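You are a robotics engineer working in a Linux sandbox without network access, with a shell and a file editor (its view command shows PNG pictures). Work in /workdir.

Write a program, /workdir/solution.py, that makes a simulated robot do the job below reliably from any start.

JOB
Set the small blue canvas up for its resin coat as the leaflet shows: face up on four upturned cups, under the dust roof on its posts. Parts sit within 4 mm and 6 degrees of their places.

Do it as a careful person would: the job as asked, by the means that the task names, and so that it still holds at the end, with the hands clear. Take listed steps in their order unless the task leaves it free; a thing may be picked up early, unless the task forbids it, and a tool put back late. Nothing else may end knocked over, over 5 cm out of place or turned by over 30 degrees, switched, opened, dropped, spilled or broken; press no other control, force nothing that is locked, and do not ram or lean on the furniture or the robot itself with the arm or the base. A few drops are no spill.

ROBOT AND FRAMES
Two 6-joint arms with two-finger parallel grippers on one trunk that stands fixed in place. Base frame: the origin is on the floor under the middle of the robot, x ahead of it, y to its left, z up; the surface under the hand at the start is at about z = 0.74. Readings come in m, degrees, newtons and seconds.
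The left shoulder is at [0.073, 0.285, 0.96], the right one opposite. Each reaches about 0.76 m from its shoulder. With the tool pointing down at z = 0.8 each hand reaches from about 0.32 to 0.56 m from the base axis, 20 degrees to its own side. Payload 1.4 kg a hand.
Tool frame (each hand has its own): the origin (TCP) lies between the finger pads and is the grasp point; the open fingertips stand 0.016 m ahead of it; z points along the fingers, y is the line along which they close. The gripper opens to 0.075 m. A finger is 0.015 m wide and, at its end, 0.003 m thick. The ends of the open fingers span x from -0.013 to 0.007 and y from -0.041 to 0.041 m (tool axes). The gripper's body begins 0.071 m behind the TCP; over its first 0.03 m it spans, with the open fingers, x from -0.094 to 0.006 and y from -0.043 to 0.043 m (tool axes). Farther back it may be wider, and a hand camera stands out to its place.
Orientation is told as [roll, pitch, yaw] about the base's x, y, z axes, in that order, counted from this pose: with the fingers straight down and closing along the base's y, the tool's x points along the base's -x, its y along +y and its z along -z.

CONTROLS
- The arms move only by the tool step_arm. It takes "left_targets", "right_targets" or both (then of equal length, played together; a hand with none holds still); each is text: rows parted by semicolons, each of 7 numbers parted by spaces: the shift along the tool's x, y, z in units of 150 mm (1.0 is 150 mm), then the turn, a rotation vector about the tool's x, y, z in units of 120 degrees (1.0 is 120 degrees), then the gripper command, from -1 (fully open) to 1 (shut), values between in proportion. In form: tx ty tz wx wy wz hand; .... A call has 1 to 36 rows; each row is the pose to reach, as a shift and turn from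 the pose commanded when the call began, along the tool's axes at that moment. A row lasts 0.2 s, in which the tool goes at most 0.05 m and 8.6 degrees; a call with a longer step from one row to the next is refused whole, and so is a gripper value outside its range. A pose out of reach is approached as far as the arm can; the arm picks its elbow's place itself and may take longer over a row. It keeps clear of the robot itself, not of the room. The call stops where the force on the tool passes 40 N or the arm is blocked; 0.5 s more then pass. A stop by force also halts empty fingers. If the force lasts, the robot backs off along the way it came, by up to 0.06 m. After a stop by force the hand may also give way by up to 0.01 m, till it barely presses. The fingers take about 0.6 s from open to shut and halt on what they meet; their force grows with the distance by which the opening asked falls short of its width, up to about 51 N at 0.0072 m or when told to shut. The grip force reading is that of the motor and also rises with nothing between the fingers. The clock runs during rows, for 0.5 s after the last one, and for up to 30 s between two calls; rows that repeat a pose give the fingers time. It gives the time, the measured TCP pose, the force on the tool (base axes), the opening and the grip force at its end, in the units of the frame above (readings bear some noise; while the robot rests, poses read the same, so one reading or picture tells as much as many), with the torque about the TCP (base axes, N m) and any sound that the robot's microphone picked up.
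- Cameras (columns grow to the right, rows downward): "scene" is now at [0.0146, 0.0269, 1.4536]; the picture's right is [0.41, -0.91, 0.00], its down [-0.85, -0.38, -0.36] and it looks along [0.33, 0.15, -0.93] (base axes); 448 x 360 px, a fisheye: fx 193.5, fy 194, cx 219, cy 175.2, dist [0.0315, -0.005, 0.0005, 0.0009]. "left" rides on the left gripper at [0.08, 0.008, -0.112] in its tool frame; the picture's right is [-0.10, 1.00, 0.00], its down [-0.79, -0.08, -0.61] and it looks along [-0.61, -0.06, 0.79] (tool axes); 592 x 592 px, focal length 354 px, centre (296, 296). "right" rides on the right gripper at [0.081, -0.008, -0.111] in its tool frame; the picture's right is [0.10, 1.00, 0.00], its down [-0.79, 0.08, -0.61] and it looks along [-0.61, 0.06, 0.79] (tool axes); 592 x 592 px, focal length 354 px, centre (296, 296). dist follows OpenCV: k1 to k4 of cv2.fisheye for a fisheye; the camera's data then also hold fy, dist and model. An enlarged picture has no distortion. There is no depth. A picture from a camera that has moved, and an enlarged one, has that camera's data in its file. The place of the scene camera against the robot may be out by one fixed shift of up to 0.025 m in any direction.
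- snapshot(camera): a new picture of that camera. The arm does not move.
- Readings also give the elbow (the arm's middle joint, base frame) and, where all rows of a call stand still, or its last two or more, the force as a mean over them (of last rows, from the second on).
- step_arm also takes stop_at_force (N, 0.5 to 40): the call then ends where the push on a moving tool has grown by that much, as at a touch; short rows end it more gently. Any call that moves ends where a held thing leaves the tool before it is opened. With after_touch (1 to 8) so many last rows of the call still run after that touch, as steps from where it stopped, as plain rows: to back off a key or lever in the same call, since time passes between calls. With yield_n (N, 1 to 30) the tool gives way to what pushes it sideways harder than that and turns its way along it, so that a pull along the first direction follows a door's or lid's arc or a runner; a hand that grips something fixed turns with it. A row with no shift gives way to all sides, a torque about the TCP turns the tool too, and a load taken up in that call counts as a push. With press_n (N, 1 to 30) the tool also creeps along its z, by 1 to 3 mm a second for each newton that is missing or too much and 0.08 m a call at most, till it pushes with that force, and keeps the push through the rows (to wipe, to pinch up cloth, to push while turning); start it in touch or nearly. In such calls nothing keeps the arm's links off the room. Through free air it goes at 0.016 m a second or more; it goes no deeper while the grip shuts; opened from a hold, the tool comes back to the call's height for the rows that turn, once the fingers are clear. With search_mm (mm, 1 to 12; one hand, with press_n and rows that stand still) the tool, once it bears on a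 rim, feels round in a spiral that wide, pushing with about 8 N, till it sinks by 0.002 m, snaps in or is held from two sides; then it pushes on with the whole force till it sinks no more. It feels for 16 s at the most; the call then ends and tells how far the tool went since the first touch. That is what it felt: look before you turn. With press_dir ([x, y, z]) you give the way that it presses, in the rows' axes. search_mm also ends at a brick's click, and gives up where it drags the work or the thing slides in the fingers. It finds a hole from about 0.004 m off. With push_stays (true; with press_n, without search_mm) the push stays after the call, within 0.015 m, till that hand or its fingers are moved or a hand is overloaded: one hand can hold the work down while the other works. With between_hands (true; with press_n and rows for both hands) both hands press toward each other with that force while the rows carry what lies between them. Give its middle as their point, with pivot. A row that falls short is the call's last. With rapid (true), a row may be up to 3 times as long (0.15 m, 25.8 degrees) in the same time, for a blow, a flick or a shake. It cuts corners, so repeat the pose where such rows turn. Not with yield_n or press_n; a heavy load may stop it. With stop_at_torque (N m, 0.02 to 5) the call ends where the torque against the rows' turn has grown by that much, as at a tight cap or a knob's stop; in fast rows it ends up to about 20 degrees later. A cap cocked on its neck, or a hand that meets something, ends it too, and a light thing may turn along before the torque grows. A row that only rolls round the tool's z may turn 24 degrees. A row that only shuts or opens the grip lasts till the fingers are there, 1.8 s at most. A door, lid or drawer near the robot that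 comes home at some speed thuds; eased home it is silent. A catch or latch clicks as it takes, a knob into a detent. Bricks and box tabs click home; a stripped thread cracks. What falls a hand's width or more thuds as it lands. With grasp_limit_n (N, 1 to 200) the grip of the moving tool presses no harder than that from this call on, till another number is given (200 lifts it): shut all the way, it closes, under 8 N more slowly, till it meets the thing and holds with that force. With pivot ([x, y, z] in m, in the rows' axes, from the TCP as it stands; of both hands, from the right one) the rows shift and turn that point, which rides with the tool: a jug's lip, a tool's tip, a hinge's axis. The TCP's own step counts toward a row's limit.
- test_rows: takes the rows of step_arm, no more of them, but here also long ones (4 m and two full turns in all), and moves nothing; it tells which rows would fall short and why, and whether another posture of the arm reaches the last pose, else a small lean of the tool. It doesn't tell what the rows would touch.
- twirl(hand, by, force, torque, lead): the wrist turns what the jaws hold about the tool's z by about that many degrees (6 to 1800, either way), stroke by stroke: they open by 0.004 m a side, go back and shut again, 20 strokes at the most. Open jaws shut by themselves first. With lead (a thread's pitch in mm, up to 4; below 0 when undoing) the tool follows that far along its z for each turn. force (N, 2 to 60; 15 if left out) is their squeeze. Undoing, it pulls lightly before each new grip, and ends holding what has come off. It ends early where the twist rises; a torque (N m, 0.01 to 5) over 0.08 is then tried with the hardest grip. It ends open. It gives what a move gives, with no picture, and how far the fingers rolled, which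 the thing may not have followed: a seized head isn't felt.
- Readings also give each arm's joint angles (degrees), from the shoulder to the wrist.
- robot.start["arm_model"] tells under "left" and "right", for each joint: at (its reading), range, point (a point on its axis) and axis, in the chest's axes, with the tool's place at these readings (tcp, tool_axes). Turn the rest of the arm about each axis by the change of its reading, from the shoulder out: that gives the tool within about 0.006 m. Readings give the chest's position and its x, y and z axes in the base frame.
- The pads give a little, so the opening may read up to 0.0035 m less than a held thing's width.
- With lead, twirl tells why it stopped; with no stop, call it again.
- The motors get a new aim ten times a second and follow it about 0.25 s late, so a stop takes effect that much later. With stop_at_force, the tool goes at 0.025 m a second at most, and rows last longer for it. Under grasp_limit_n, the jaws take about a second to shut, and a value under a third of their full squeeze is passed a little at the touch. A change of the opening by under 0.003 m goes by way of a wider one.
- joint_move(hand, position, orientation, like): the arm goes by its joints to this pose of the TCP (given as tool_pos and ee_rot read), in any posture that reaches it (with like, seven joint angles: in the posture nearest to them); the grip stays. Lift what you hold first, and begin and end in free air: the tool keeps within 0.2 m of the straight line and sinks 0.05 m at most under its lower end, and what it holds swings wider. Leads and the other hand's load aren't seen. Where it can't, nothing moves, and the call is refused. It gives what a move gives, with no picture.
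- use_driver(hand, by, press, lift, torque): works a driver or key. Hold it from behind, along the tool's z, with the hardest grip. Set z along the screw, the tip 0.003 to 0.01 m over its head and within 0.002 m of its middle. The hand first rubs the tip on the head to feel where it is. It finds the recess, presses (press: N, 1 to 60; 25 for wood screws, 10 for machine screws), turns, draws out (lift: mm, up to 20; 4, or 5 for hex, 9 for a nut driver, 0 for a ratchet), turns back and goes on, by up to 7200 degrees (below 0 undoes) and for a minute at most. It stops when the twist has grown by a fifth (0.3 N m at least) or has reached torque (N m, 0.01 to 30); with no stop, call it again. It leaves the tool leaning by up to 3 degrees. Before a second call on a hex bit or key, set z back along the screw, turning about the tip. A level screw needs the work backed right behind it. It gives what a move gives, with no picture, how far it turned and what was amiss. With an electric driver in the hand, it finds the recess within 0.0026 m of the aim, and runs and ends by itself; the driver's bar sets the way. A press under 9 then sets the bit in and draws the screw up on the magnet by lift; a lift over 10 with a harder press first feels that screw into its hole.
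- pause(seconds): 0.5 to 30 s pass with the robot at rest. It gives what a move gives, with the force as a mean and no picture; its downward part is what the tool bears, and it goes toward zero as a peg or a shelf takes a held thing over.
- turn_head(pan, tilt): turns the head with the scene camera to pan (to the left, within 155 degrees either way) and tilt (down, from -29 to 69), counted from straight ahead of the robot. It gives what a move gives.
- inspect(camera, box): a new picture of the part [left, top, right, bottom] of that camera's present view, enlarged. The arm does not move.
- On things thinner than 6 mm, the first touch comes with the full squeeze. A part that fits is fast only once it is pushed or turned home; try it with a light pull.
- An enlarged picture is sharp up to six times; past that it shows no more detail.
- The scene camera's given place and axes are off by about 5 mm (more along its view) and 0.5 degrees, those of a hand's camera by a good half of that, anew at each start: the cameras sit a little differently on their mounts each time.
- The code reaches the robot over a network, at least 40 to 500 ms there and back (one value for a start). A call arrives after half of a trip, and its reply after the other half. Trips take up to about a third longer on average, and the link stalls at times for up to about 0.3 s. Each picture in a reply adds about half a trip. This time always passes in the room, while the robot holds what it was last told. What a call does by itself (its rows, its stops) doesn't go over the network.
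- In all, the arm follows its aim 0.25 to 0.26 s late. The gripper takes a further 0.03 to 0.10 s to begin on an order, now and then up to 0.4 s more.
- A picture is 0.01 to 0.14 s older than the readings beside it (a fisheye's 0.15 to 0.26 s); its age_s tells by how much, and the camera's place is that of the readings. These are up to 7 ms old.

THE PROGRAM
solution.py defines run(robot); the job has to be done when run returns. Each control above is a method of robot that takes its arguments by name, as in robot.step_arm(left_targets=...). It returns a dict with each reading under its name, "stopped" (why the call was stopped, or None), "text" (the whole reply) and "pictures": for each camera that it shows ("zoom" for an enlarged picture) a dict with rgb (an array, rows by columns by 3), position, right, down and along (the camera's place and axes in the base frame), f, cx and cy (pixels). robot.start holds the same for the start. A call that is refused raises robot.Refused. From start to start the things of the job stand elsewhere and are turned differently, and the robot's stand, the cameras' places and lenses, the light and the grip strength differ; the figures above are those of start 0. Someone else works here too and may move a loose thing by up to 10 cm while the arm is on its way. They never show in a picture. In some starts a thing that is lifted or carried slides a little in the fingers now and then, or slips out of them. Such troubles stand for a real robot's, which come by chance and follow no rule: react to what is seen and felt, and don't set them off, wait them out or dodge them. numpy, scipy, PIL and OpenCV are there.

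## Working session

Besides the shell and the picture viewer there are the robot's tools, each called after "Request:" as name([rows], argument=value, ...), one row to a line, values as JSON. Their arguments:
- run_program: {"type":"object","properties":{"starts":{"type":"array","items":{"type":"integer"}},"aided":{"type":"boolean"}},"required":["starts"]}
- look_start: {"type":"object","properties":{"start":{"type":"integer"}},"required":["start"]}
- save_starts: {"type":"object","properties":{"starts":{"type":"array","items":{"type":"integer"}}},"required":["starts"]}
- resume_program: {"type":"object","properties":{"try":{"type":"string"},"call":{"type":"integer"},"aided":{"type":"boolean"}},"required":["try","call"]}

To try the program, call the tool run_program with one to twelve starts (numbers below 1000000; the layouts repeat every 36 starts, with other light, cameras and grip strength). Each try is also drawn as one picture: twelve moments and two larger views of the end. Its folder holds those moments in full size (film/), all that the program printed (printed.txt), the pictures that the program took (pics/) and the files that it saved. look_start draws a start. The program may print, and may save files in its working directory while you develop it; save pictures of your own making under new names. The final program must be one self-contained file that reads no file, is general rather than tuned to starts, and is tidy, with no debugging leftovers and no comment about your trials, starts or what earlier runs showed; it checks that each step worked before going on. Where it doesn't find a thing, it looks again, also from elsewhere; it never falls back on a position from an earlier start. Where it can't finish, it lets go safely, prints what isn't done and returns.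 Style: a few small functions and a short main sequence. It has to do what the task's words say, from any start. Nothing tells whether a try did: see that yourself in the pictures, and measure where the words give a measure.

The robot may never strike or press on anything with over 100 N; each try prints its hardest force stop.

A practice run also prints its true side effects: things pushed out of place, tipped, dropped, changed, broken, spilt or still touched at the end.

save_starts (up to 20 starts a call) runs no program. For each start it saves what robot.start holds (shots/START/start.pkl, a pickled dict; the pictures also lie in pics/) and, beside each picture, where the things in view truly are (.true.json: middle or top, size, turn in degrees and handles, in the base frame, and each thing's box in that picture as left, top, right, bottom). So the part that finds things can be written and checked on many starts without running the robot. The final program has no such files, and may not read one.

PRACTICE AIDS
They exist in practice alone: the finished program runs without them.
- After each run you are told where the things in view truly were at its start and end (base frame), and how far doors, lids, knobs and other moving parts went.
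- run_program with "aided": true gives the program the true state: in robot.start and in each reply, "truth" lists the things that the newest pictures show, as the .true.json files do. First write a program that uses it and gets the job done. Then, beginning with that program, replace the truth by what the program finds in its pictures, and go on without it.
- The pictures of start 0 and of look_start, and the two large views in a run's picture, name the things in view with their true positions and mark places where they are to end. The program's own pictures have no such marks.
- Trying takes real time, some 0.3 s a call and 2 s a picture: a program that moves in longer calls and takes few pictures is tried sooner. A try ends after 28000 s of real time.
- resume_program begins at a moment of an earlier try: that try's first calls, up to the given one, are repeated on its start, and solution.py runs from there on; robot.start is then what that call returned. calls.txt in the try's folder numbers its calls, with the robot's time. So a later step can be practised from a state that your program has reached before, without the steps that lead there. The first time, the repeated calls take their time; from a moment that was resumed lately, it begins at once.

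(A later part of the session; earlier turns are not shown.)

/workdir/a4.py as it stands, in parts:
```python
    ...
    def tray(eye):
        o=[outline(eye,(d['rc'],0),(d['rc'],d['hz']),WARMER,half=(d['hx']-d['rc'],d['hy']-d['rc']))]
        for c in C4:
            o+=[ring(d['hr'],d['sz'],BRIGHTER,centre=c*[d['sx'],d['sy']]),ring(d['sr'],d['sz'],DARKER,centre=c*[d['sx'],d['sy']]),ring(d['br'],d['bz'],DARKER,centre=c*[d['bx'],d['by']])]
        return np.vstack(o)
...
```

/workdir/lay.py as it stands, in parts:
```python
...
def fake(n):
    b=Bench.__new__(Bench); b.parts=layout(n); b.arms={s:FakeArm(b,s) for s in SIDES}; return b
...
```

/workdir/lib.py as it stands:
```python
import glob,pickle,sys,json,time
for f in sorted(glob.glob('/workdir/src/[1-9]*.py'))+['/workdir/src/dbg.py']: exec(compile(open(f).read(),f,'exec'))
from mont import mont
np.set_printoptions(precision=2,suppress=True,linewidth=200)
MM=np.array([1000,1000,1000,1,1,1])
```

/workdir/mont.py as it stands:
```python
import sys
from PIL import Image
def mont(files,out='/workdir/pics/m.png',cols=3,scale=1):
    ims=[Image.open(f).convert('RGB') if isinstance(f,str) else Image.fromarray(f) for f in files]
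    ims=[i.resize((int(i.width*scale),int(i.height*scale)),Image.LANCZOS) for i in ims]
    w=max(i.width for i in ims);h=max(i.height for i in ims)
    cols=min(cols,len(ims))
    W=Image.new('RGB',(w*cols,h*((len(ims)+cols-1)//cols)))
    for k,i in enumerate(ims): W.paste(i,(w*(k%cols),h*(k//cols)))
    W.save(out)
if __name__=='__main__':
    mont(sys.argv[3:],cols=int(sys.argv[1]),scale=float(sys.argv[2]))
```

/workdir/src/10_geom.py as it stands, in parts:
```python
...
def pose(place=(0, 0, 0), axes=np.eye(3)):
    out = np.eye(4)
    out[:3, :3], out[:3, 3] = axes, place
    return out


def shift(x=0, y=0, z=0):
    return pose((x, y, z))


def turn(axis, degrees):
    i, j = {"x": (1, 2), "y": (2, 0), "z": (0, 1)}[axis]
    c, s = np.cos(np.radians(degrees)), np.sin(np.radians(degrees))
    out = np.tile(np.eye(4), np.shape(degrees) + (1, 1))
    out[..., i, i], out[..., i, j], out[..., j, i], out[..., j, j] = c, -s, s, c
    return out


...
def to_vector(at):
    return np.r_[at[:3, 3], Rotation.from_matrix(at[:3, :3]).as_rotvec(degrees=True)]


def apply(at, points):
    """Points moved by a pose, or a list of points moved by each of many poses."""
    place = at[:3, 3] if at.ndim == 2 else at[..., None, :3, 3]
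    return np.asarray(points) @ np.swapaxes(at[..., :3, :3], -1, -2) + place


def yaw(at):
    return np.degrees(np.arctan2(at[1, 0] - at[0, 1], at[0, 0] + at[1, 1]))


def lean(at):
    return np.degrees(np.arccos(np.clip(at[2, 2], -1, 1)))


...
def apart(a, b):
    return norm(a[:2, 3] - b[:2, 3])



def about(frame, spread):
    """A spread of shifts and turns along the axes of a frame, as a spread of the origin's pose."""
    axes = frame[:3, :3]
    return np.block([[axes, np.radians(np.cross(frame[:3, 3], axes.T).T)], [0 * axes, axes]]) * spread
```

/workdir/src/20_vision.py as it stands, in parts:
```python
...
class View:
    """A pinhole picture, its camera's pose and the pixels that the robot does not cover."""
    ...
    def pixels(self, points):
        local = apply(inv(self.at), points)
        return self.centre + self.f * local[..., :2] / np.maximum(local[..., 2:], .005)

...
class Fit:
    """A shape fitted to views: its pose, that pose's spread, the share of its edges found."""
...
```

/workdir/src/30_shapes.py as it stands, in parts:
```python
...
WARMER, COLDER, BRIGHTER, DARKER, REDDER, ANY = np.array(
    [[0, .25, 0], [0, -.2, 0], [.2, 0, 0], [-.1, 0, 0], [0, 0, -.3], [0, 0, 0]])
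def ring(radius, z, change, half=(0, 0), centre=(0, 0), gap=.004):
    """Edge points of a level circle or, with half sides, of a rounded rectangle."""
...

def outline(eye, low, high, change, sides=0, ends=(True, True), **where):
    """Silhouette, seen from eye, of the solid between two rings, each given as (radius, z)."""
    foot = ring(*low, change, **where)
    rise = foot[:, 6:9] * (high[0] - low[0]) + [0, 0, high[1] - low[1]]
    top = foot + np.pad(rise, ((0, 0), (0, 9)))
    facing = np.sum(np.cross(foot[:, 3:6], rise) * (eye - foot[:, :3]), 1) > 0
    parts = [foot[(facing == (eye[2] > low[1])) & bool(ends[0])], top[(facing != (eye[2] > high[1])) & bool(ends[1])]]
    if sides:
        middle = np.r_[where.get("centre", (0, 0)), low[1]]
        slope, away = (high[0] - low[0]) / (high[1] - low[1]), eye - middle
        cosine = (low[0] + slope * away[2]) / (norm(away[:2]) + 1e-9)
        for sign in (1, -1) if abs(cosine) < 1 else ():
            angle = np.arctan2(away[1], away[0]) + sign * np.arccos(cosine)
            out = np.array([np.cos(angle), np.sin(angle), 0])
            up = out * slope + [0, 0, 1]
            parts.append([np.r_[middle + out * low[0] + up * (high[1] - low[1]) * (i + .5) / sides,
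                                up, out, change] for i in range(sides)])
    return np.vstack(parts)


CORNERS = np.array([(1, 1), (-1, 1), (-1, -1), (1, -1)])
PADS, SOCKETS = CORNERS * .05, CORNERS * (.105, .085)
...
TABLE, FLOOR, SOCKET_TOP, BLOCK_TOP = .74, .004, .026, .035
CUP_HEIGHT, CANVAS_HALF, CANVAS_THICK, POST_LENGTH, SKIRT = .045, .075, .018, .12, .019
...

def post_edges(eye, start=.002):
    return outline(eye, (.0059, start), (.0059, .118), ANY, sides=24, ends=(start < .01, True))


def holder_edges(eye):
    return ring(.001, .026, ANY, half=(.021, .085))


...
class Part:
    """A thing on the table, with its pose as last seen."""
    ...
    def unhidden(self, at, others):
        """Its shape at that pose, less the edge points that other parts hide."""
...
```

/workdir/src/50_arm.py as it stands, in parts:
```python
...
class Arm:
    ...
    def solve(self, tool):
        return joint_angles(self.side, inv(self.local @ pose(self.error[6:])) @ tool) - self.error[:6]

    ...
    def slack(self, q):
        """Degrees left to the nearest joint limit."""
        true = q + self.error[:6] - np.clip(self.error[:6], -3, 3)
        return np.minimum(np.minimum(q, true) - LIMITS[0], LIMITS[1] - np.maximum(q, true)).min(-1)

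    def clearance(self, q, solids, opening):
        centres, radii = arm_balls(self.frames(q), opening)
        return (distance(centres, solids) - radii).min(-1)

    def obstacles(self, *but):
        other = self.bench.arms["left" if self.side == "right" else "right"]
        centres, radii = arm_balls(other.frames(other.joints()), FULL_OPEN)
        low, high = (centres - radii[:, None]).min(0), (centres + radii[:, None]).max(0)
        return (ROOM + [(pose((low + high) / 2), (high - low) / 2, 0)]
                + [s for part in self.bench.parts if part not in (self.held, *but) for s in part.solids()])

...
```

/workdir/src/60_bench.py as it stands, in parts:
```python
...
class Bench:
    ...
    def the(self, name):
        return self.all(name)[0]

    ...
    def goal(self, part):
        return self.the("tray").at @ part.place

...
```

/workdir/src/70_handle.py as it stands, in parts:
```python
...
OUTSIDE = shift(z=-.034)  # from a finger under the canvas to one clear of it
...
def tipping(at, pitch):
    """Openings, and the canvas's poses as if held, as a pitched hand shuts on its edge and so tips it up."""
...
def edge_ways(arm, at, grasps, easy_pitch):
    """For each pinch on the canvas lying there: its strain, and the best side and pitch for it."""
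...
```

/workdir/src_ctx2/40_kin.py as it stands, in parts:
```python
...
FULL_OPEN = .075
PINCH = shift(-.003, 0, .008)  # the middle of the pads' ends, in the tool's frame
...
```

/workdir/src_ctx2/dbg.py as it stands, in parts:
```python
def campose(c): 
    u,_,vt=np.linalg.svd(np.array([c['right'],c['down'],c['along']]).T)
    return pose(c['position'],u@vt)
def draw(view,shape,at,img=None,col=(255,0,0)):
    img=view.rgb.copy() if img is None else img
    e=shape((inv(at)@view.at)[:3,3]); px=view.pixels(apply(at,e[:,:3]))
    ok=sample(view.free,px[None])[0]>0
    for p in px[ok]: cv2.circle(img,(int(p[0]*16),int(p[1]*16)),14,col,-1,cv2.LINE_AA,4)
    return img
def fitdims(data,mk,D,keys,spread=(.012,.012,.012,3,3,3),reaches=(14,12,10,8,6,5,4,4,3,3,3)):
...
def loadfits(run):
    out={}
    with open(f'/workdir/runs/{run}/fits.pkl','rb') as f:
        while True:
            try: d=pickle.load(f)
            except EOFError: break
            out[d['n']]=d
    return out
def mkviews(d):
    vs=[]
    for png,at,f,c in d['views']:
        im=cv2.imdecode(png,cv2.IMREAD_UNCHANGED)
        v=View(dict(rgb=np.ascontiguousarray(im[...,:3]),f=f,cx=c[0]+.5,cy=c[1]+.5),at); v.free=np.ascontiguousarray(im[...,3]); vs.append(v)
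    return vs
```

View /workdir/pics/m.png

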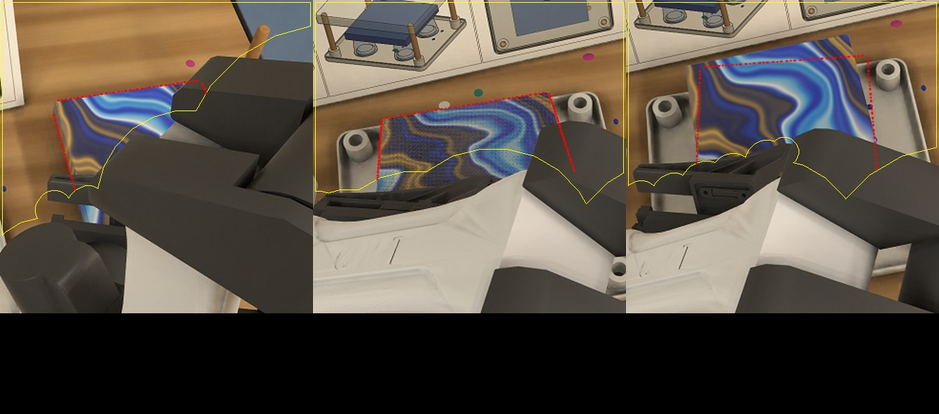

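```bash
cd /workdir; cat > b5.py <<'E'
from lib import *
def V(f):
    c=json.load(open(f+'.json')); c['rgb']=cv2.imread(f+'.png')[...,::-1].copy(); return View(c,campose(c))
P='runs/026_start0/pics/'
w,z1,z2=V(P+'651_right'),V(P+'648_zoom'),V(P+'649_zoom')
print(z1.f,z1.centre,z1.rgb.shape,to_vector(inv(w.at)@z1.at)*MM)
d=loadfits('024_start0')[404]; v0=mkviews(d)[0]; parts=[Part(n,at) for n,at,_ in d['parts']]; tray=parts[0]
w.free=v0.free
g=w.at@inv(v0.at)@d['at']
f=Fit([w],tray.unhidden(tray.at,parts),g,[.006]*3+[1]*3); print(f.share,f.count)
k=np.argmin(norm(w.pixels(apply(f.at,np.c_[SOCKETS,[.026]*4]))-[300,135],axis=1))
at=f.at@shift(*SOCKETS[k],.026)
def mk(D): return lambda eye: np.vstack([ring(D['ri'],0,BRIGHTER,gap=.001),ring(D['ro'],0,DARKER,gap=.001),outline(eye,(D['rs'],-.015),(D['rs'],-.002),ANY,sides=10,ends=(0,0))])
z1.free[400:,215:370]=0
D,data=fitdims([(z1,at)],mk,dict(ri=.0065,ro=.0116,rs=.012),['ri','ro','rs'],spread=(.002,.002,1e-5,.01,.01,.01))
print(to_vector(inv(at)@data[0][1])*MM)
a=draw(z1,mk(D),data[0][1])
k=np.argmin(norm(w.pixels(apply(f.at,np.c_[SOCKETS,[.026]*4]))-[140,275],axis=1))
at=f.at@shift(*SOCKETS[k],.004)
p=Fit([z2],lambda e:post_edges(e,.03),at,[.002,.002,.001,2,2,0]); b=draw(z2,lambda e:post_edges(e,.03),p.at); print(to_vector(inv(at)@p.at)*MM)
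for r,z in ((.0045,.12),): b=draw(z2,lambda e:ring(r,z,ANY),p.at,b,(0,255,0))
b=cv2.resize(b[450:550,40:140],None,fx=5.92,fy=5.92,interpolation=cv2.INTER_CUBIC)
cv2.imwrite('pics/m.png',np.hstack([a,b])[...,::-1])
E
python3 b5.py
```

```text
2098.9 [ 271.8 1248.6] (592, 592, 3) [ 0.57  0.06  0.1  -0.02  0.06 -0.07]
0.8173913043478261 188
{'ri': (6.2, 0.04), 'ro': (11.59, 0.03), 'rs': (11.53, 0.02)} 0.7733333333333333
[-0.1   0.99 -0.   -0.    0.   -0.  ]
[-0.25 -0.81  0.32 -0.35  0.15 -0.  ]
```

View /workdir/pics/m.png

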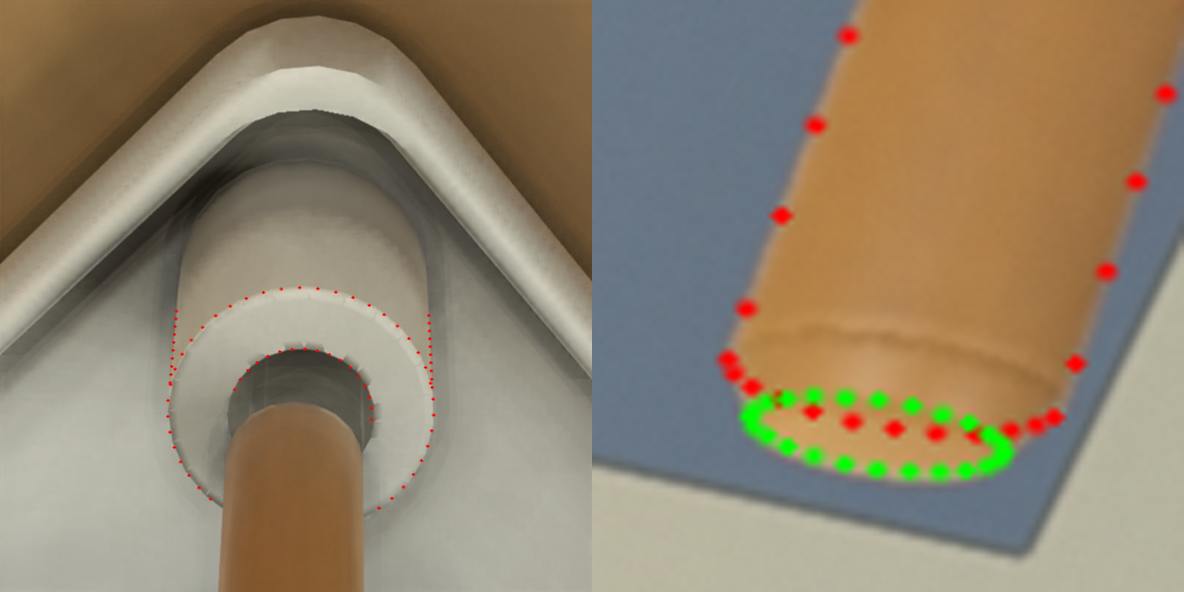

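```bash
cd /workdir; cp -r src src_ctx3; python3 - <<'E'
import re
s=open('src/30_shapes.py').read()
i=s.index('def outline'); j=s.index('CORNERS =')
s=s[:i]+'''def outline(eye, profile, change, sides=0, ends=(True, True), **where):
    """Silhouette, seen from eye, of the convex solid through rings that are given as (radius, z)."""
    widest = max(profile)[0]
    base = ring(widest, 0, change, **where)
    rings = [base[:, :3] + base[:, 6:9] * (radius - widest) + [0, 0, z] for radius, z in profile]
    facing = [np.sum(np.cross(base[:, 3:6], upper - lower) * (eye - lower), 1) > 0
              for lower, upper in zip(rings, rings[1:])]
    facing = [eye[2] < profile[0][1]] + facing + [eye[2] > profile[-1][1]]
    parts = [np.c_[points, base[:, 3:]][below != above] for points, below, above in zip(rings, facing, facing[1:])]
    parts = parts[not ends[0]:len(parts) - (not ends[1])]
    if sides:
        low, high = max(zip(profile, profile[1:]), key=lambda pair: pair[1][1] - pair[0][1])
        middle = np.r_[where.get("centre", (0, 0)), low[1]]
        slope, away = (high[0] - low[0]) / (high[1] - low[1]), eye - middle
        cosine = (low[0] + slope * away[2]) / (norm(away[:2]) + 1e-9)
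        for sign in (1, -1) if abs(cosine) < 1 else ():
            angle = np.arctan2(away[1], away[0]) + sign * np.arccos(cosine)
            out = np.array([np.cos(angle), np.sin(angle), 0])
            up = out * slope + [0, 0, 1]
            parts.append([np.r_[middle + out * low[0] + up * (high[1] - low[1]) * (i + .5) / sides,
                                up, out, change] for i in range(sides)])
    return np.vstack(parts)


'''+s[j:]
s=re.sub(r'outline\(eye, (\([^()]*\)), (\([^()]*\)),',r'outline(eye, [\1, \2],',s)
i=s.index('def post_edges'); j=s.index('def holder_edges')
s=s[:i]+'''def post_edges(eye):
    return outline(eye, [(.0043, 0), (.0059, .0025), (.0059, .1175), (.0043, .12)], ANY, sides=24, gap=.001)


'''+s[j:]
open('src/30_shapes.py','w').write(s)
E
cat > b6.py <<'E'
exec(open('b5.py').read().split('at=f.at@shift(*SOCKETS[k],.026)')[0])
z1.at=z2.at=w.at
def mk(D): return lambda eye: outline(eye,[(D['r0'],0),(D['r'],D['h']),(D['r'],.12-D['h']),(D['r0'],.12)],COLDER,sides=60,gap=.0005)
at=f.at@shift(*SOCKETS[k],.026)
D=dict(r0=.0043,r=.0059,h=.0025)
p1=Fit([z1],mk(D),at,[.002,.002,0,1,1,0]); print(to_vector(inv(at)@p1.at)*MM)
k=np.argmin(norm(w.pixels(apply(f.at,np.c_[SOCKETS,[.026]*4]))-[140,275],axis=1))
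at=f.at@shift(*SOCKETS[k],.004); z2.free[:200]=0
p=Fit([z2],mk(D),at,[.002,.002,.001,2,2,0]);print(to_vector(inv(at)@p.at)*MM)
D,data=fitdims([(z1,p1.at),(z2,p.at)],mk,D,['r0','r','h'],spread=(.001,.001,.0003,1,1,.01))
a=draw(z1,mk(D),data[0][1])[380:528,220:368]; b=draw(z2,mk(D),data[1][1])[410:558,20:168]
cv2.imwrite('pics/m.png',cv2.resize(np.hstack([a,b]),None,fx=3,fy=3,interpolation=cv2.INTER_CUBIC)[...,::-1])
E
python3 b6.py
```

```text
2098.9 [ 271.8 1248.6] (592, 592, 3) [ 0.57  0.06  0.1  -0.02  0.06 -0.07]
0.8173913043478261 188
[ 1.26 -1.91  0.    0.2   0.06 -0.  ]
[-0.14 -1.6   0.5  -0.53  0.   -0.  ]
{'r0': (4.33, 0.24), 'r': (5.97, 0.02), 'h': (2.59, 0.32)} 0.9329268292682927
```

View /workdir/pics/m.png

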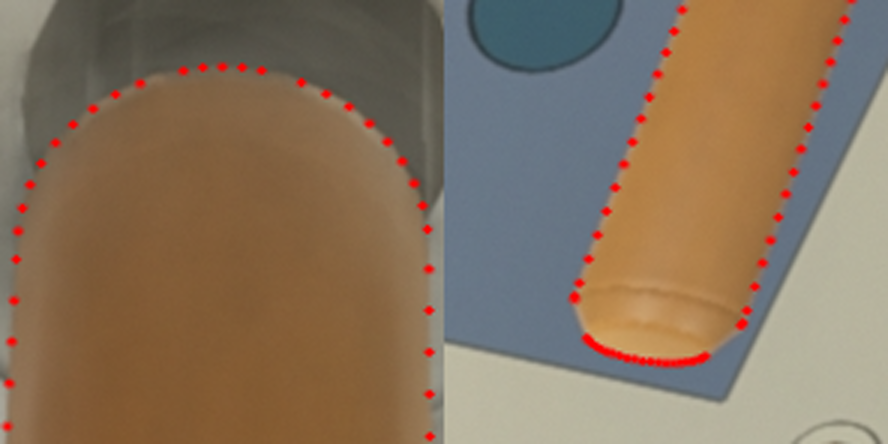

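```bash
cd /workdir; sed -i 's/(.0043, 0), (.0059, .0025), (.0059, .1175), (.0043, .12)\], ANY, sides=24, gap=.001/(.0043, 0), (.006, .0026), (.006, .1174), (.0043, .12)], ANY, sides=24, gap=.001/' src/30_shapes.py; cat > b7.py <<'E'
from lib import *
np.set_printoptions(precision=1)
F=loadfits('024_start0')
def socket_edges(eye): return np.vstack([ring(.0062,0,BRIGHTER,gap=.001),ring(.0116,0,DARKER,gap=.002)])
def E(d,at):
    tr=[x for x in d['truth'] if x['name']=='drip tray'][0]; t=min((x for x in d['truth'] if x['name']=='roof post'),key=lambda x:norm(np.array(x['centre'][:2])-at[:2,3]))
    T=pose(tr['centre'])@shift(z=-.013)@turn('z',tr['yaw']+180)
    return 1000*(apply(inv(d['parts'][0][1])@at,[0,0,.06])-apply(inv(T),t['centre'])),t['tilt']
ns=[n for n,d in F.items() if d['name']=='post' and d['by'][0]=='feel' and d['views'][0][2]<400]
for n in ns[:3]+ns[4::5]:
    d=F[n]; v=mkviews(d)[0]; parts=[Part(nm,at) for nm,at,_ in d['parts']]; post=[p for p,x in zip(parts,d['parts']) if x[2]][0]; tray=parts[0]
    hold=inv(v.at@inv(campose(dict(position=[.081,-.008,-.111],right=[.1,1,0],down=[-.79,.08,-.61],along=[-.61,.06,.79]))))@d['guess']
    f=Fit([v],post.unhidden(d['guess'],parts),d['guess'],about(inv(hold)@PINCH,[.002,.001,.003,1,2,1])); post.at=f.at
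    mouth=min((tray.at@shift(*c,.026) for c in SOCKETS),key=lambda m:apart(m,f.at))
    S=Part('tray'); S.edges=socket_edges
    s=Fit([v],S.unhidden(mouth,parts[1:]),mouth,[.001,.001,0,0,0,0])
    h=mkviews(F[n+2])[0]; s2=Fit([h],S.unhidden(mouth,parts[1:]),mouth,[.001,.001,0,0,0,0])
    a=mouth@inv(s.at)@f.at; h.at=mouth@inv(s2.at)@h.at
    f2=Fit([h],post.unhidden(a,parts),a,about(inv(a)@mouth,[.002,.002,0,0,0,0]))
    print(n,'foot',(inv(mouth)@a)[:3,3]*1000,f'sh {f.share:.2f} lean {lean(f.at):.1f} E',*E(d,a),'| sock',(inv(mouth)@s.at)[:2,3]*1000,s.count,(inv(mouth)@s2.at)[:2,3]*1000,s2.count,'| head-hand',(inv(mouth)@f2.at-inv(mouth)@a)[:2,3]*1000,f2.count)
E
python3 b7.py
```

```text
118 foot [-3.4  1.5 33.9] sh 0.83 lean 1.1 E [ 5.  -5.3 -5.1] 1 | sock [-0.1 -0. ] 36 [-0.1 -0. ] 68 | head-hand [-3.9  1.7] 26
122 foot [ 1.3 -2.   4.3] sh 0.76 lean 1.0 E [ 2.5 -3.6 -3.7] 0 | sock [-0. -0.] 0 [-0.2 -0.1] 37 | head-hand [-2.   0.8] 25
126 foot [0.4 2.5 2.3] sh 0.73 lean 1.7 E [ 3.1 -4.  -4.7] 4 | sock [-0. -0.] 0 [-0.2  0.4] 24 | head-hand [-1.5  0.6] 26
134 foot [ 3.8 -6.4  1.9] sh 0.85 lean 0.7 E [ 2.8 -3.1 -5.1] 2 | sock [ 0. -0.] 10 [-0.1 -0. ] 45 | head-hand [-2.5  0.4] 31
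154 foot [ 6.6 -7.  10.8] sh 0.83 lean 0.7 E [-0.3 -1.5 -3.2] 4 | sock [-0.1  0. ] 38 [-0.1 -0. ] 63 | head-hand [-1.6  0.7] 33
183 foot [-3.   3.3 32.9] sh 0.86 lean 1.0 E [-0.6  1.1 -4.1] 5 | sock [-0. -0.] 50 [-0.1 -0. ] 67 | head-hand [-2.7  2.4] 31
207 foot [-4.2  5.2 32.1] sh 0.67 lean 0.7 E [-2.5  1.8 -3.9] 7 | sock [ 0. -0.] 57 [-0.1  0. ] 63 | head-hand [0.7 0.1] 27
233 foot [ 5.6 -2.3  2.9] sh 0.92 lean 1.2 E [ 0.5  0.2 -4.1] 4 | sock [ 0.1 -0.1] 12 [-0.1 -0. ] 46 | head-hand [-2.6  0.5] 34
257 foot [ 6.6 -1.4 -1.1] sh 0.90 lean 0.8 E [-0.2  1.2 -3.1] 5 | sock [ 0.1 -0.1] 11 [0.1 0. ] 46 | head-hand [-2.   0.3] 32
277 foot [ 5.3 -7.3  4.2] sh 0.79 lean 1.2 E [ 0.6  0.5 -2.8] 3 | sock [-0.  0.] 23 [-0.1 -0. ] 54 | head-hand [-2.1  0.5] 33
301 foot [ 3.6 -3.3  3.6] sh 0.77 lean 0.7 E [-0.   0.9 -2.4] 4 | sock [ 0.  -0.1] 15 [-0.1  0. ] 46 | head-hand [-1.8  0.2] 35
329 foot [1.3 0.4 7.6] sh 0.87 lean 0.8 E [-0.1 -1.4  2.6] 2 | sock [-0.   0.2] 49 [0.  0.3] 44 | head-hand [0.9 0.1] 30
359 foot [ 0.3 -1.7 11.5] sh 0.87 lean 1.1 E [-0.4  1.   2.5] 1 | sock [-0.  -0.2] 42 [ 0.2 -0.2] 42 | head-hand [1.  0.3] 28
379 foot [ -0.6  -0.7 -19.1] sh 0.95 lean 0.9 E [0.9 0.4 2.9] 1 | sock [-0.   0.6] 18 [ 0.1 -0.1] 21 | head-hand [ 1.  -0.2] 10
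414 foot [-8.6  4.1 35.4] sh 1.00 lean 1.1 E [ 2.2 -3.7  0.4] 1 | sock [-0.3  0.4] 65 [0.  0.2] 68 | head-hand [-0.9  0.5] 22
438 foot [-4.8  4.5 35.8] sh 0.98 lean 1.1 E [ 2.1 -3.1  0.8] 1 | sock [-0.3  0.4] 67 [-0.   0.2] 64 | head-hand [-1.   0.3] 29
462 foot [-7.8  6.5 37.6] sh 1.00 lean 1.4 E [ 2.4 -3.1  0.6] 1 | sock [-0.2  0.4] 59 [0.  0.2] 65 | head-hand [-1.1  0.6] 26
482 foot [ 4.7 -5.3  8.1] sh 0.98 lean 0.1 E [ 1.  -2.9  1.1] 1 | sock [-0.2  0.3] 58 [0.  0.1] 50 | head-hand [-0.6  0.3] 29
```

```bash
cd /workdir; python3 - <<'E'
s=open('b7.py').read()
i=s.index("    f=Fit([v],post"); 
s=s[:i]+'''    post.edges=lambda eye: outline(eye,[(.0043,0),(.006,.0026),(.006,.05)],CH,sides=16,ends=(True,False),gap=.001)
    out=[]
    for CH in (ANY,COLDER):
        v=mkviews(d)[0]; h=mkviews(F[n+2])[0]; post.at=F[n+2]['at']
        mouth=min((tray.at@shift(*c,.026) for c in SOCKETS),key=lambda m:apart(m,post.at))
        S=Part('tray'); S.edges=socket_edges
        at,sp=d['guess'],np.diag([.003]*3+[1,1,0]); cnt=[]
        for w in (v,h):
            s=Fit([w],S.unhidden(mouth,parts[1:]),mouth,[.001,.001,0,0,0,0]); w.at=mouth@inv(s.at)@w.at
            f=Fit([w],post.unhidden(at,parts),at,sp); at,sp=f.at,f.spread; cnt+=[int(f.count),round(float(f.share),2)]
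        out+=['E',E(d,at)[0],cnt,'sd',norm(sp[:3],axis=1)*1000,'cam',(inv(v.at)@at)[:3,3]*1000]
    print(n,*out)
'''
open('b7.py','w').write(s)
E
python3 b7.py
```

```text
118 E [ 2.6 -2.9 -3.1] [47, 0.94, 19, 0.54] sd [0.4 0.2 0.4] cam [  4.  -78.7 159.1] E [ 1.9 -2.7 -2. ] [45, 0.9, 20, 0.57] sd [0.4 0.2 0.5] cam [  4.8 -77.8 158.2]
122 E [ 0.9 -1.6 -1.9] [31, 0.89, 31, 0.94] sd [0.4 0.2 0.7] cam [  3.4 -79.2 156.5] E [ 4.  -4.6  1.6] [31, 0.94, 9, 0.33] sd [0.7 0.3 1.3] cam [  3.6 -74.9 159.8]
126 E [ 1.6 -2.4 -3. ] [35, 0.8, 30, 0.71] sd [0.4 0.2 0.5] cam [  3.8 -79.3 160.4] E [ 1.8 -2.4 -1.9] [27, 0.68, 17, 0.41] sd [0.6 0.3 0.9] cam [  3.6 -78.  160.7]
134 E [ 1.1 -0.9 -1.1] [34, 0.94, 37, 1.0] sd [0.4 0.2 0.6] cam [  3.2 -78.9 157. ] E [ 3.7 -3.8 -0.8] [26, 0.79, 12, 0.36] sd [0.5 0.3 1.1] cam [  3.4 -77.6 160.9]
154 E [-1.7 -0.2 -0.3] [40, 0.8, 43, 0.93] sd [0.4 0.2 0.4] cam [  3.5 -77.6 156. ] E [ 0.7 -1.7 -2.2] [25, 0.5, 23, 0.52] sd [0.5 0.3 0.5] cam [  4.7 -78.6 159.4]
183 E [-2.5  2.8  0.1] [40, 0.8, 36, 0.73] sd [0.4 0.2 0.4] cam [  3.5 -77.  155.6] E [-0.8  0.8 -2.7] [43, 0.86, 23, 0.47] sd [0.5 0.3 0.5] cam [  4.4 -78.8 159.7]
207 E [-3.8  2.9 -0.7] [35, 0.71, 36, 0.72] sd [0.4 0.2 0.5] cam [  3.6 -77.6 156.4] E [-1.5  2.  -2.8] [27, 0.55, 32, 0.64] sd [0.5 0.3 0.5] cam [  4.8 -78.6 159.5]
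233 E [-2.1  2.3  0.4] [39, 0.78, 40, 0.91] sd [0.4 0.2 0.4] cam [  3.6 -77.3 155.2] E [-2.3  2.7  0.7] [34, 0.69, 27, 0.6] sd [0.4 0.2 0.5] cam [  3.5 -77.1 154.9]
257 E [-1.8  2.7 -0.1] [35, 0.78, 43, 0.93] sd [0.4 0.2 0.4] cam [  3.6 -77.8 155.7] E [-2.1  2.9  0. ] [26, 0.58, 34, 0.74] sd [0.4 0.2 0.5] cam [  3.5 -77.7 155.6]
277 E [-1.5  2.3  0.8] [41, 0.84, 41, 0.95] sd [0.4 0.1 0.4] cam [  3.6 -77.  154.6] E [-1.4  4.   1.8] [22, 0.45, 28, 0.64] sd [0.5 0.3 0.5] cam [  3.9 -76.3 153.6]
301 E [-1.5  2.2  0.5] [39, 0.85, 41, 0.91] sd [0.4 0.2 0.4] cam [  3.6 -77.4 155.4] E [-2.   2.3  0.7] [29, 0.63, 31, 0.69] sd [0.4 0.2 0.5] cam [  3.6 -77.3 155.3]
329 E [ 0.6 -1.5  0.9] [41, 0.82, 40, 1.0] sd [0.3 0.2 0.5] cam [  1.7 -67.5 186.9] E [ 0.7 -1.5  0.8] [31, 0.62, 40, 1.0] sd [0.3 0.2 0.5] cam [  1.5 -67.5 187.2]
359 E [0.9 0.8 0.3] [42, 0.84, 38, 0.83] sd [0.3 0.2 0.5] cam [  1.6 -65.5 188.3] E [0.7 0.9 0.7] [39, 0.78, 28, 0.61] sd [0.3 0.2 0.5] cam [  1.8 -65.3 187.9]
379 E [ 2.  -1.   4.1] [21, 1.0, 14, 0.7] sd [0.5 0.4 3. ] cam [  1.  -63.5 190.4] E [ 2.  -1.   4.1] [16, 0.76, 9, 0.45] sd [0.5 0.4 3. ] cam [  0.8 -63.4 190.4]
414 E [ 1.4 -2.9  2. ] [50, 1.0, 23, 0.59] sd [0.2 0.2 0.4] cam [  2.1 -70.2 185.1] E [ 1.6 -3.1  2. ] [50, 1.0, 31, 0.78] sd [0.3 0.2 0.4] cam [  2.1 -70.2 185.3]
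438 E [ 0.4 -1.5  2.2] [48, 0.96, 37, 0.93] sd [0.2 0.2 0.4] cam [  2.2 -70.3 185.3] E [ 1.7 -2.8  2.1] [48, 0.96, 29, 0.71] sd [0.2 0.2 0.4] cam [  2.1 -70.3 185.5]
462 E [ 1.7 -2.4  2.6] [49, 0.98, 32, 0.82] sd [0.2 0.2 0.4] cam [  2.1 -70.  184.7] E [ 1.6 -2.3  2.8] [49, 0.98, 29, 0.74] sd [0.2 0.2 0.4] cam [  2.  -69.8 184.7]
482 E [ 0.3 -2.1  1.9] [48, 0.96, 38, 1.0] sd [0.2 0.2 0.4] cam [  2.1 -70.2 185.6] E [ 0.3 -2.1  2.1] [48, 0.96, 35, 0.92] sd [0.2 0.2 0.4] cam [  2.1 -70.  185.5]
```

```bash
cd /workdir; grep -h "add/refit canvas\|add/refit roof\|add/refit tray" runs/0*/log.txt | awk '{print $5, $7}' | sort | uniq -c | awk '{printf "%s %s x%s; ", $2,$3,$1}'; echo; sed -n '/== cup/,/== canvas/p' runs/024_start0/log.txt | sed 's/  */ /g' | cut -c1-170 | head -34; cat b1.py | head -40
```

```text
canvas 0.90 x1; canvas 0.91 x5; canvas 0.92 x2; canvas 0.93 x1; canvas 0.94 x5; canvas 0.97 x1; roof 0.52 x1; roof 0.56 x2; roof 0.63 x1; roof 0.94 x1; roof 0.96 x5; roof 1.00 x5; tray 0.80 x2; tray 0.81 x7; tray 0.82 x3; tray 0.83 x3; 
[23 13s] == cup [ 325.5 -419.9 740. ] yaw -0.0 lean 0.0 -> [443.5 60.6 744. ] yaw 91.1 lean 0.0
[24 49s] calibrate/travel r n21 [336.4 -60.3 882.7] lag [-0.2 -6.1 1.4] q [ 40 19 104 42 2 0] w 74.9 g 0.1 F [-1.7, -2.7, -0.2]
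[25 49s] fit15 calibrate/register tray sh 0.88 n 405 [416.6 22.5 753.3] yaw 85.2 lean 4.9 d [22.1 12.9 13.3] T [410, 6, 753] -89.0 0 E [21.5 12. 13.3]
[25 49s] learn right err [ 0.1 0.3 0.2 4.3 -0.1 6. 4.7 5.7 -0.5]
[26 53s] calibrate/travel r n13 [438.4 -94.6 856.8] lag [-0.6 0.1 2.4] q [22 44 71 68 29 88] w 74.9 g 0.1 F [-7.0, -0.6, -0.2]
[27 53s] fit16 calibrate/register tray sh 0.75 n 377 [392.7 6.6 740.5] yaw 90.9 lean 0.8 d [-1.7 -3. 0.5] T [410, 6, 753] -89.0 0 E [-1.6 -2.9 0.5]
[27 53s] learn right err [-0.1 0.2 0.4 4. -0.1 6.4 3.4 7.6 -0.7]
[28 60s] calibrate/travel r n26 [355.9 24. 893. ] lag [ 2.2 2.1 -4.3] q [ 40 37 75 64 5 -98] w 74.9 g 0.0 F [3.7, 2.7, 0.2]
[29 60s] fit17 calibrate/register tray sh 0.90 n 406 [393.5 10.6 742.8] yaw 91.4 lean 0.2 d [-1. 0.9 2.8] T [410, 6, 753] -89.0 0 E [-1. 0.9 2.8]
[29 60s] learn right err [-0.1 0.3 0.4 3.8 -0.1 6.2 3.3 6.8 -0.8]
[30 63s] calibrate/travel r n8 [318.6 -23.8 873.5] lag [-0.4 0. -4.9] q [ 35 11 122 23 11 -97] w 74.9 g 0.0 F [3.9, 2.9, -0.1]
[31 63s] fit18 calibrate/register tray sh 0.86 n 356 [396.3 9.1 741.1] yaw 91.0 lean 0.5 d [ 1.9 -0.6 1.1] T [410, 6, 753] -89.0 0 E [ 2. -0.6 1.1]
[31 63s] learn right err [-0.3 0.1 0.7 3.7 -0.2 6.5 2.1 8.8 -1.3]
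[32 69s] park/travel r n19 [ 117.3 -516.8 1001.2] lag [ 1.4 1.9 -0.9] q [-75 -2 100 74 0 0] w 74.9 g 0.0 F [1.6, 0.1, -0.7]
[33 69s] fit19 calibrate/refit tray sh 0.81 n 435 [394.5 9.6 740. ] yaw 91.1 lean 0.0 d [0. 0. 0.] T [410, 6, 753] -89.0 0 E [0. 0. 0.]
[34 73s] pick_from_above/travel r n11 [ 292.5 -407.8 847. ] lag [-0.4 -2.5 4.6] q [-27 -8 144 15 1 -4] w 70.1 g 0.2 F [0.3, -1.6, 2.1]
[35 73s] fit20 pick_from_above/register cup sh 0.92 n 55 [ 325.6 -422.4 735.9] yaw -0.0 lean 0.3 d [ 0.1 -2.5 -4.1] T [342, -423, 762] -107.0 0 E [-0.8 -2.9 -3.6]
[36 76s] pick_from_above/glide r n14 [ 306.7 -411.5 804.8] lag [-1.6 0.8 -1.4] q [-26 5 145 1 1 -4] w 70.1 g 0.1 F [-0.6, 0.0, -0.5]
[37 76s] fit21 pick_from_above/register cup sh 0.92 n 55 [ 324.4 -418.8 741.5] yaw 0.1 lean 0.2 d [-1.1 1.1 1.5] T [342, -423, 762] -107.0 0 E [-2. 0.6 2. ]
[38 81s] pick_from_above/glide r n18 [ 320.5 -417.3 779.5] lag [0.6 0.1 0.5] q [-26 12 144 -6 1 -4] w 70.1 g 0.1 F [-0.2, -0.6, 0.1]
[39 85s] take/grip r n8 [ 320.4 -417.3 779.5] lag [0.5 0.1 0.5] q [-26 12 144 -6 1 -4] w 43.2 g 12.7 F [1.0, -0.5, 0.0]
[40 88s] take/glide r n11 [ 317.8 -418.7 802.9] lag [-2.1 -1.3 -1.1] q [-26 7 143 1 1 -4] w 43.2 g 13.3 F [-2.3, 2.2, -0.3]
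[41 93s] align/travel r n18 [442.6 54.7 825.4] lag [ 3.4 -2.3 4.9] q [43 46 76 27 0 -6] w 43.2 g 12.8 F [-4.8, -5.2, 1.1]
[42 93s] fit22 feel/register tray sh 0.94 n 98 [394.8 13.6 740. ] yaw 91.0 lean 0.4 d [ 0.3 3.9 -0. ] T [410, 6, 753] -89.0 0 E [ 0.2 3.9 -0. ]
[42 93s] fit23 align/feel cup sh 0.98 n 50 [447.9 54.8 785.7] yaw 66.8 lean 2.4 d [0.3 0. 0.2] T [461, 51, 809] -40.0 2 E [ 1.5 0.1 -0.9]
[43 93s] fit24 align/feel tray sh 0.91 n 191 [394.7 9.7 740. ] yaw 91.1 lean 0.0 d [0.2 0.1 0. ] T [410, 6, 753] -89.0 0 E [0.2 0.1 0. ]
[43 93s] fit25 align/feel cup sh 0.96 n 26 [447.7 54.6 785.8] yaw 66.8 lean 2.2 d [-0.2 -0.2 0.1] T [461, 51, 808] -40.0 2 E [1.3 0. 0.2]
[44 99s] align/glide r n22 [439.3 57.5 795.2] lag [-0.7 0.2 -0.1] q [43 50 75 26 1 -7] w 43.2 g 12.7 F [-0.6, -1.4, 0.2]
[45 99s] fit26 feel/register tray sh 0.86 n 71 [395.5 8.7 740.7] yaw 91.1 lean 0.1 d [ 1. -1. 0.7] T [410, 6, 753] -89.0 0 E [ 1. -1. 0.7]
[45 99s] fit27 align/feel cup sh 0.94 n 48 [441.7 61.8 755.5] yaw 67.1 lean 1.0 d [0.1 0.1 0.3] T [456, 58, 778] -39.0 1 E [ 1. -0.1 0. ]
[46 99s] fit28 align/feel tray sh 0.83 n 178 [394.1 9.5 740. ] yaw 91.1 lean 0.0 d [-0.4 -0.1 0. ] T [410, 6, 753] -89.0 0 E [-0.4 -0.1 0. ]
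[46 99s] fit29 align/feel cup sh 0.96 n 26 [441.6 61.5 755.7] yaw 67.1 lean 0.4 d [-0.1 -0.4 0.1] T [456, 58, 778] -39.0 1 E [ 1. -0.2 0.2]
[46 99s] miss [-1.9 0.9 0. ] h 11.7 lead [0. 0. 0.]
[47 105s] align/glide r n19 [438.8 56.2 793.3] lag [-2.2 -1.1 -1.8] q [43 51 74 27 2 -6] w 43.2 g 13.1 F [-2.0, -0.9, -0.5]
from lay import *
psi=np.arange(-45,46,5.); al=np.arange(4,47,2.)
def ways(C,ps,fl,a,th,u=0):
    G=shift(-CANVAS_HALF+.012,u,.009)@turn('z',ps)@turn('y',90)@turn('z',fl)@inv(PINCH)
    U=C@shift(z=-.008)@shift(-CANVAS_HALF)@turn('z',th)@turn('y',a)@turn('z',-th)@shift(CANVAS_HALF)@shift(z=.0285)
    return np.array([U@G,U@G@shift(z=-.028/np.cos(np.radians(ps)))])
for n in range(24):
    b=fake(n); tray=b.the('tray'); cv=b.the('canvas'); arm=b.arms['right']
    b.parts=[p for p in b.parts if p.name!='cup']+[Part('cup',tray.at@shift(*c,FLOOR)) for c in PADS]
    a0=cv.at@turn('z',wrap(yaw(cv.at),90)-yaw(cv.at)); a1=tray.at@shift(z=.049)@turn('z',wrap(yaw(tray.at),90)-yaw(tray.at))
    ob=arm.obstacles(cv); out=f'{n:2d}'
    R={}
    for fl in(90,-90):
        for ps in psi:
          for u in (-.012,0,.012):
            for j,at in enumerate((a0,a1)):
                for k in (0,1,3):
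                    for th in(0,.6):
                        q=arm.solve(ways(at@turn('z',90*k),ps,fl,al,th*ps,u)); sl=arm.slack(q).min(0)
                        if sl.max()<=3: continue
                        ok=(sl>3)&(arm.clearance(q,ob,FULL_OPEN).min(0)>.004)
                        if ok.any(): R.setdefault((fl,ps,u),[[],[]])[j].append((al[ok.argmax()],th,k,tuple(q[0,ok.argmax()].round().astype(int).tolist())))
    for ths,us in (((0,),(0,)),((0,),(-.012,0,.012)),((0,.6),(-.012,0,.012))):
        best=[]
        for key,(A,B) in R.items():
            A=[x for x in A if x[1] in ths]; B=[x for x in B if x[1] in ths]
            if A and B and key[2] in us: best.append((min(A)[0]**3+(1.25*min(B)[0])**3,key,min(A),min(B)))
        _,key,A,B=min(best); out+=f' | {key[0]:3d} {key[1]:3.0f} {key[2]*1000:3.0f}: {A[0]:2.0f}/{B[0]:2.0f}'
    print(out,A[2:],B[2:])
```

```bash
cd /workdir; cat > b8.py <<'E'
from lay import *
slants = np.arange(-40, 41, 5)[:, None]
grasps = (shift(.012 - CANVAS_HALF, 0, CANVAS_THICK / 2) @ turn("z", slants) @ turn("y", 90)
              @ turn("z", np.array([90, -90])) @ inv(PINCH)).reshape(-1, 4, 4)
def one(n):
    b=fake(n); tray=b.the('tray'); cv=b.the('canvas'); cv.place=shift(z=.049)
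    b.parts=[p for p in b.parts if p.name!='cup']+[Part('cup',tray.at@shift(*c,FLOOR)) for c in PADS]
    out=f'{n:2d}'
    for arm in b.arms.values():
        h,w=edge_ways(arm,cv.at,grasps,13); t,w2=edge_ways(arm,b.goal(cv),grasps,12)
        c=h+t+np.repeat(slants / 25, 2) ** 2; i=c.argmin()
        out+=f' | {arm.side[0]} {c[i]:5.0f} sl {np.repeat(slants,2)[i]:3d} f{i%2}'
        for way in (w[i],w2[i]):
            u,s=tipping(*way)[1][[0,-1]]@grasps[i]; q=arm.solve(np.array([u@OUTSIDE,u,s]))
            out+=f'  {yaw(way[0]):4.0f} p{way[1]:2d} s{arm.slack(q).min():3.0f} c{arm.clearance(q,arm.obstacles(cv),FULL_OPEN).min()*1000:3.0f}'
    return out
from multiprocessing import Pool
for o in Pool(4).map(one,range(24)): print(o)
E
time python3 b8.py
```

```text
 0 | l     6 sl  20 f1   -90 p16 s 37 c  5   -89 p12 s  9 c  7 | r    11 sl -25 f1     0 p18 s  6 c  7     1 p20 s  8 c  5
 1 | l   457 sl  25 f0   -96 p12 s-39 c  2   -89 p16 s 13 c  4 | r    11 sl  20 f0    -6 p12 s 12 c  6     1 p22 s  4 c 11
 2 | l     6 sl  -5 f1    -3 p10 s  9 c  5   -93 p16 s  6 c 13 | r     7 sl -15 f1    -3 p14 s  8 c  6    -3 p16 s  5 c  7
 3 | l     8 sl -15 f1     2 p14 s  6 c  5     8 p12 s  6 c 12 | r     5 sl -20 f1     2 p16 s  6 c  6     8 p 8 s  9 c  7
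 4 | l    11 sl  30 f1   -94 p24 s 30 c  5   -93 p14 s  6 c  9 | r    14 sl -15 f1    -4 p22 s 15 c  5    87 p18 s  3 c  9
 5 | l    13 sl -20 f1    -2 p10 s 11 c  6    -6 p20 s  7 c 11 | r     8 sl -10 f1    -2 p22 s  7 c  6    -6 p12 s  6 c 12
 6 | l     6 sl -10 f1     0 p10 s 10 c  5    -0 p16 s  8 c 13 | r     6 sl -15 f1     0 p18 s  9 c  6    -0 p10 s  6 c 11
 7 | l     9 sl  25 f1   -76 p22 s 25 c  5   -91 p12 s  9 c  6 | r    11 sl -25 f1    14 p16 s  5 c  5    89 p20 s  6 c  6
 8 | l    36 sl  20 f0   -86 p16 s  3 c -2   -92 p14 s  8 c  5 | r     9 sl   0 f0     4 p22 s  7 c  6    88 p16 s  6 c 13
 9 | l     6 sl -10 f1     2 p10 s  6 c  5   -88 p16 s  7 c 11 | r    10 sl -15 f1     2 p18 s  7 c  6    92 p14 s  3 c  7
10 | l     9 sl -10 f1    -2 p10 s 11 c  5   -84 p16 s  6 c 12 | r     5 sl -15 f1    -2 p16 s  7 c  6     6 p10 s 10 c  6
11 | l     9 sl -10 f1     0 p10 s 10 c  5   -12 p20 s  7 c 10 | r     8 sl -15 f1     0 p18 s  9 c  6   -12 p16 s  6 c 12
12 | l    10 sl  25 f1   -90 p22 s 39 c  4   -93 p14 s  9 c 10 | r    15 sl -25 f1     0 p24 s  9 c  7    -3 p20 s  9 c  4
13 | l     5 sl -10 f1     0 p10 s  9 c  5   -90 p14 s  5 c 10 | r     9 sl -15 f0     0 p22 s  5 c  6    90 p10 s  7 c  7
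14 | l     9 sl -15 f1     5 p10 s  8 c  6     1 p16 s  7 c  7 | r     9 sl -35 f0    95 p18 s  5 c  5    91 p12 s  7 c  7
15 | l     6 sl  20 f1   -88 p16 s 39 c  5   -89 p12 s 12 c  7 | r     8 sl -15 f1     2 p18 s  8 c  6     1 p16 s  6 c 12
16 | l   743 sl  25 f0  -101 p10 s-51 c -1   -92 p16 s 13 c  4 | r     9 sl  30 f1   -11 p10 s  5 c  4   -92 p18 s  6 c 13
17 | l     8 sl   5 f1   -89 p20 s 31 c  6   -95 p16 s  6 c 13 | r    13 sl -15 f0     1 p26 s  6 c  5    85 p16 s  8 c 13
18 | l     6 sl -10 f1     1 p10 s  7 c  5   -89 p16 s  7 c  9 | r     9 sl -20 f0     1 p22 s  6 c  5    91 p12 s  7 c  9
19 | l   168 sl  20 f0   -90 p12 s-20 c  0   -90 p14 s  8 c  5 | r     8 sl -20 f1     0 p20 s  7 c  7     0 p12 s  6 c  9
20 | l    10 sl   0 f1   -10 p10 s  8 c  5   -98 p16 s  6 c 13 | r     8 sl -20 f1   -10 p16 s  8 c  6    -8 p16 s  5 c 10
21 | l     7 sl -15 f1     9 p10 s  6 c  6   -87 p16 s  6 c  8 | r    11 sl -15 f0     9 p26 s  6 c  6    93 p12 s 11 c  9
22 | l    11 sl   5 f0   -85 p20 s 10 c  4     2 p 8 s  6 c 10 | r    10 sl -35 f0    95 p18 s  5 c  5    92 p10 s 13 c  5
23 | l     9 sl -10 f1     0 p10 s 10 c  5    -5 p20 s  8 c 11 | r     7 sl -10 f1     0 p20 s  9 c  6    -5 p14 s  7 c 12
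real	0m19.823s
user	0m38.488s
sys	0m0.117s
```

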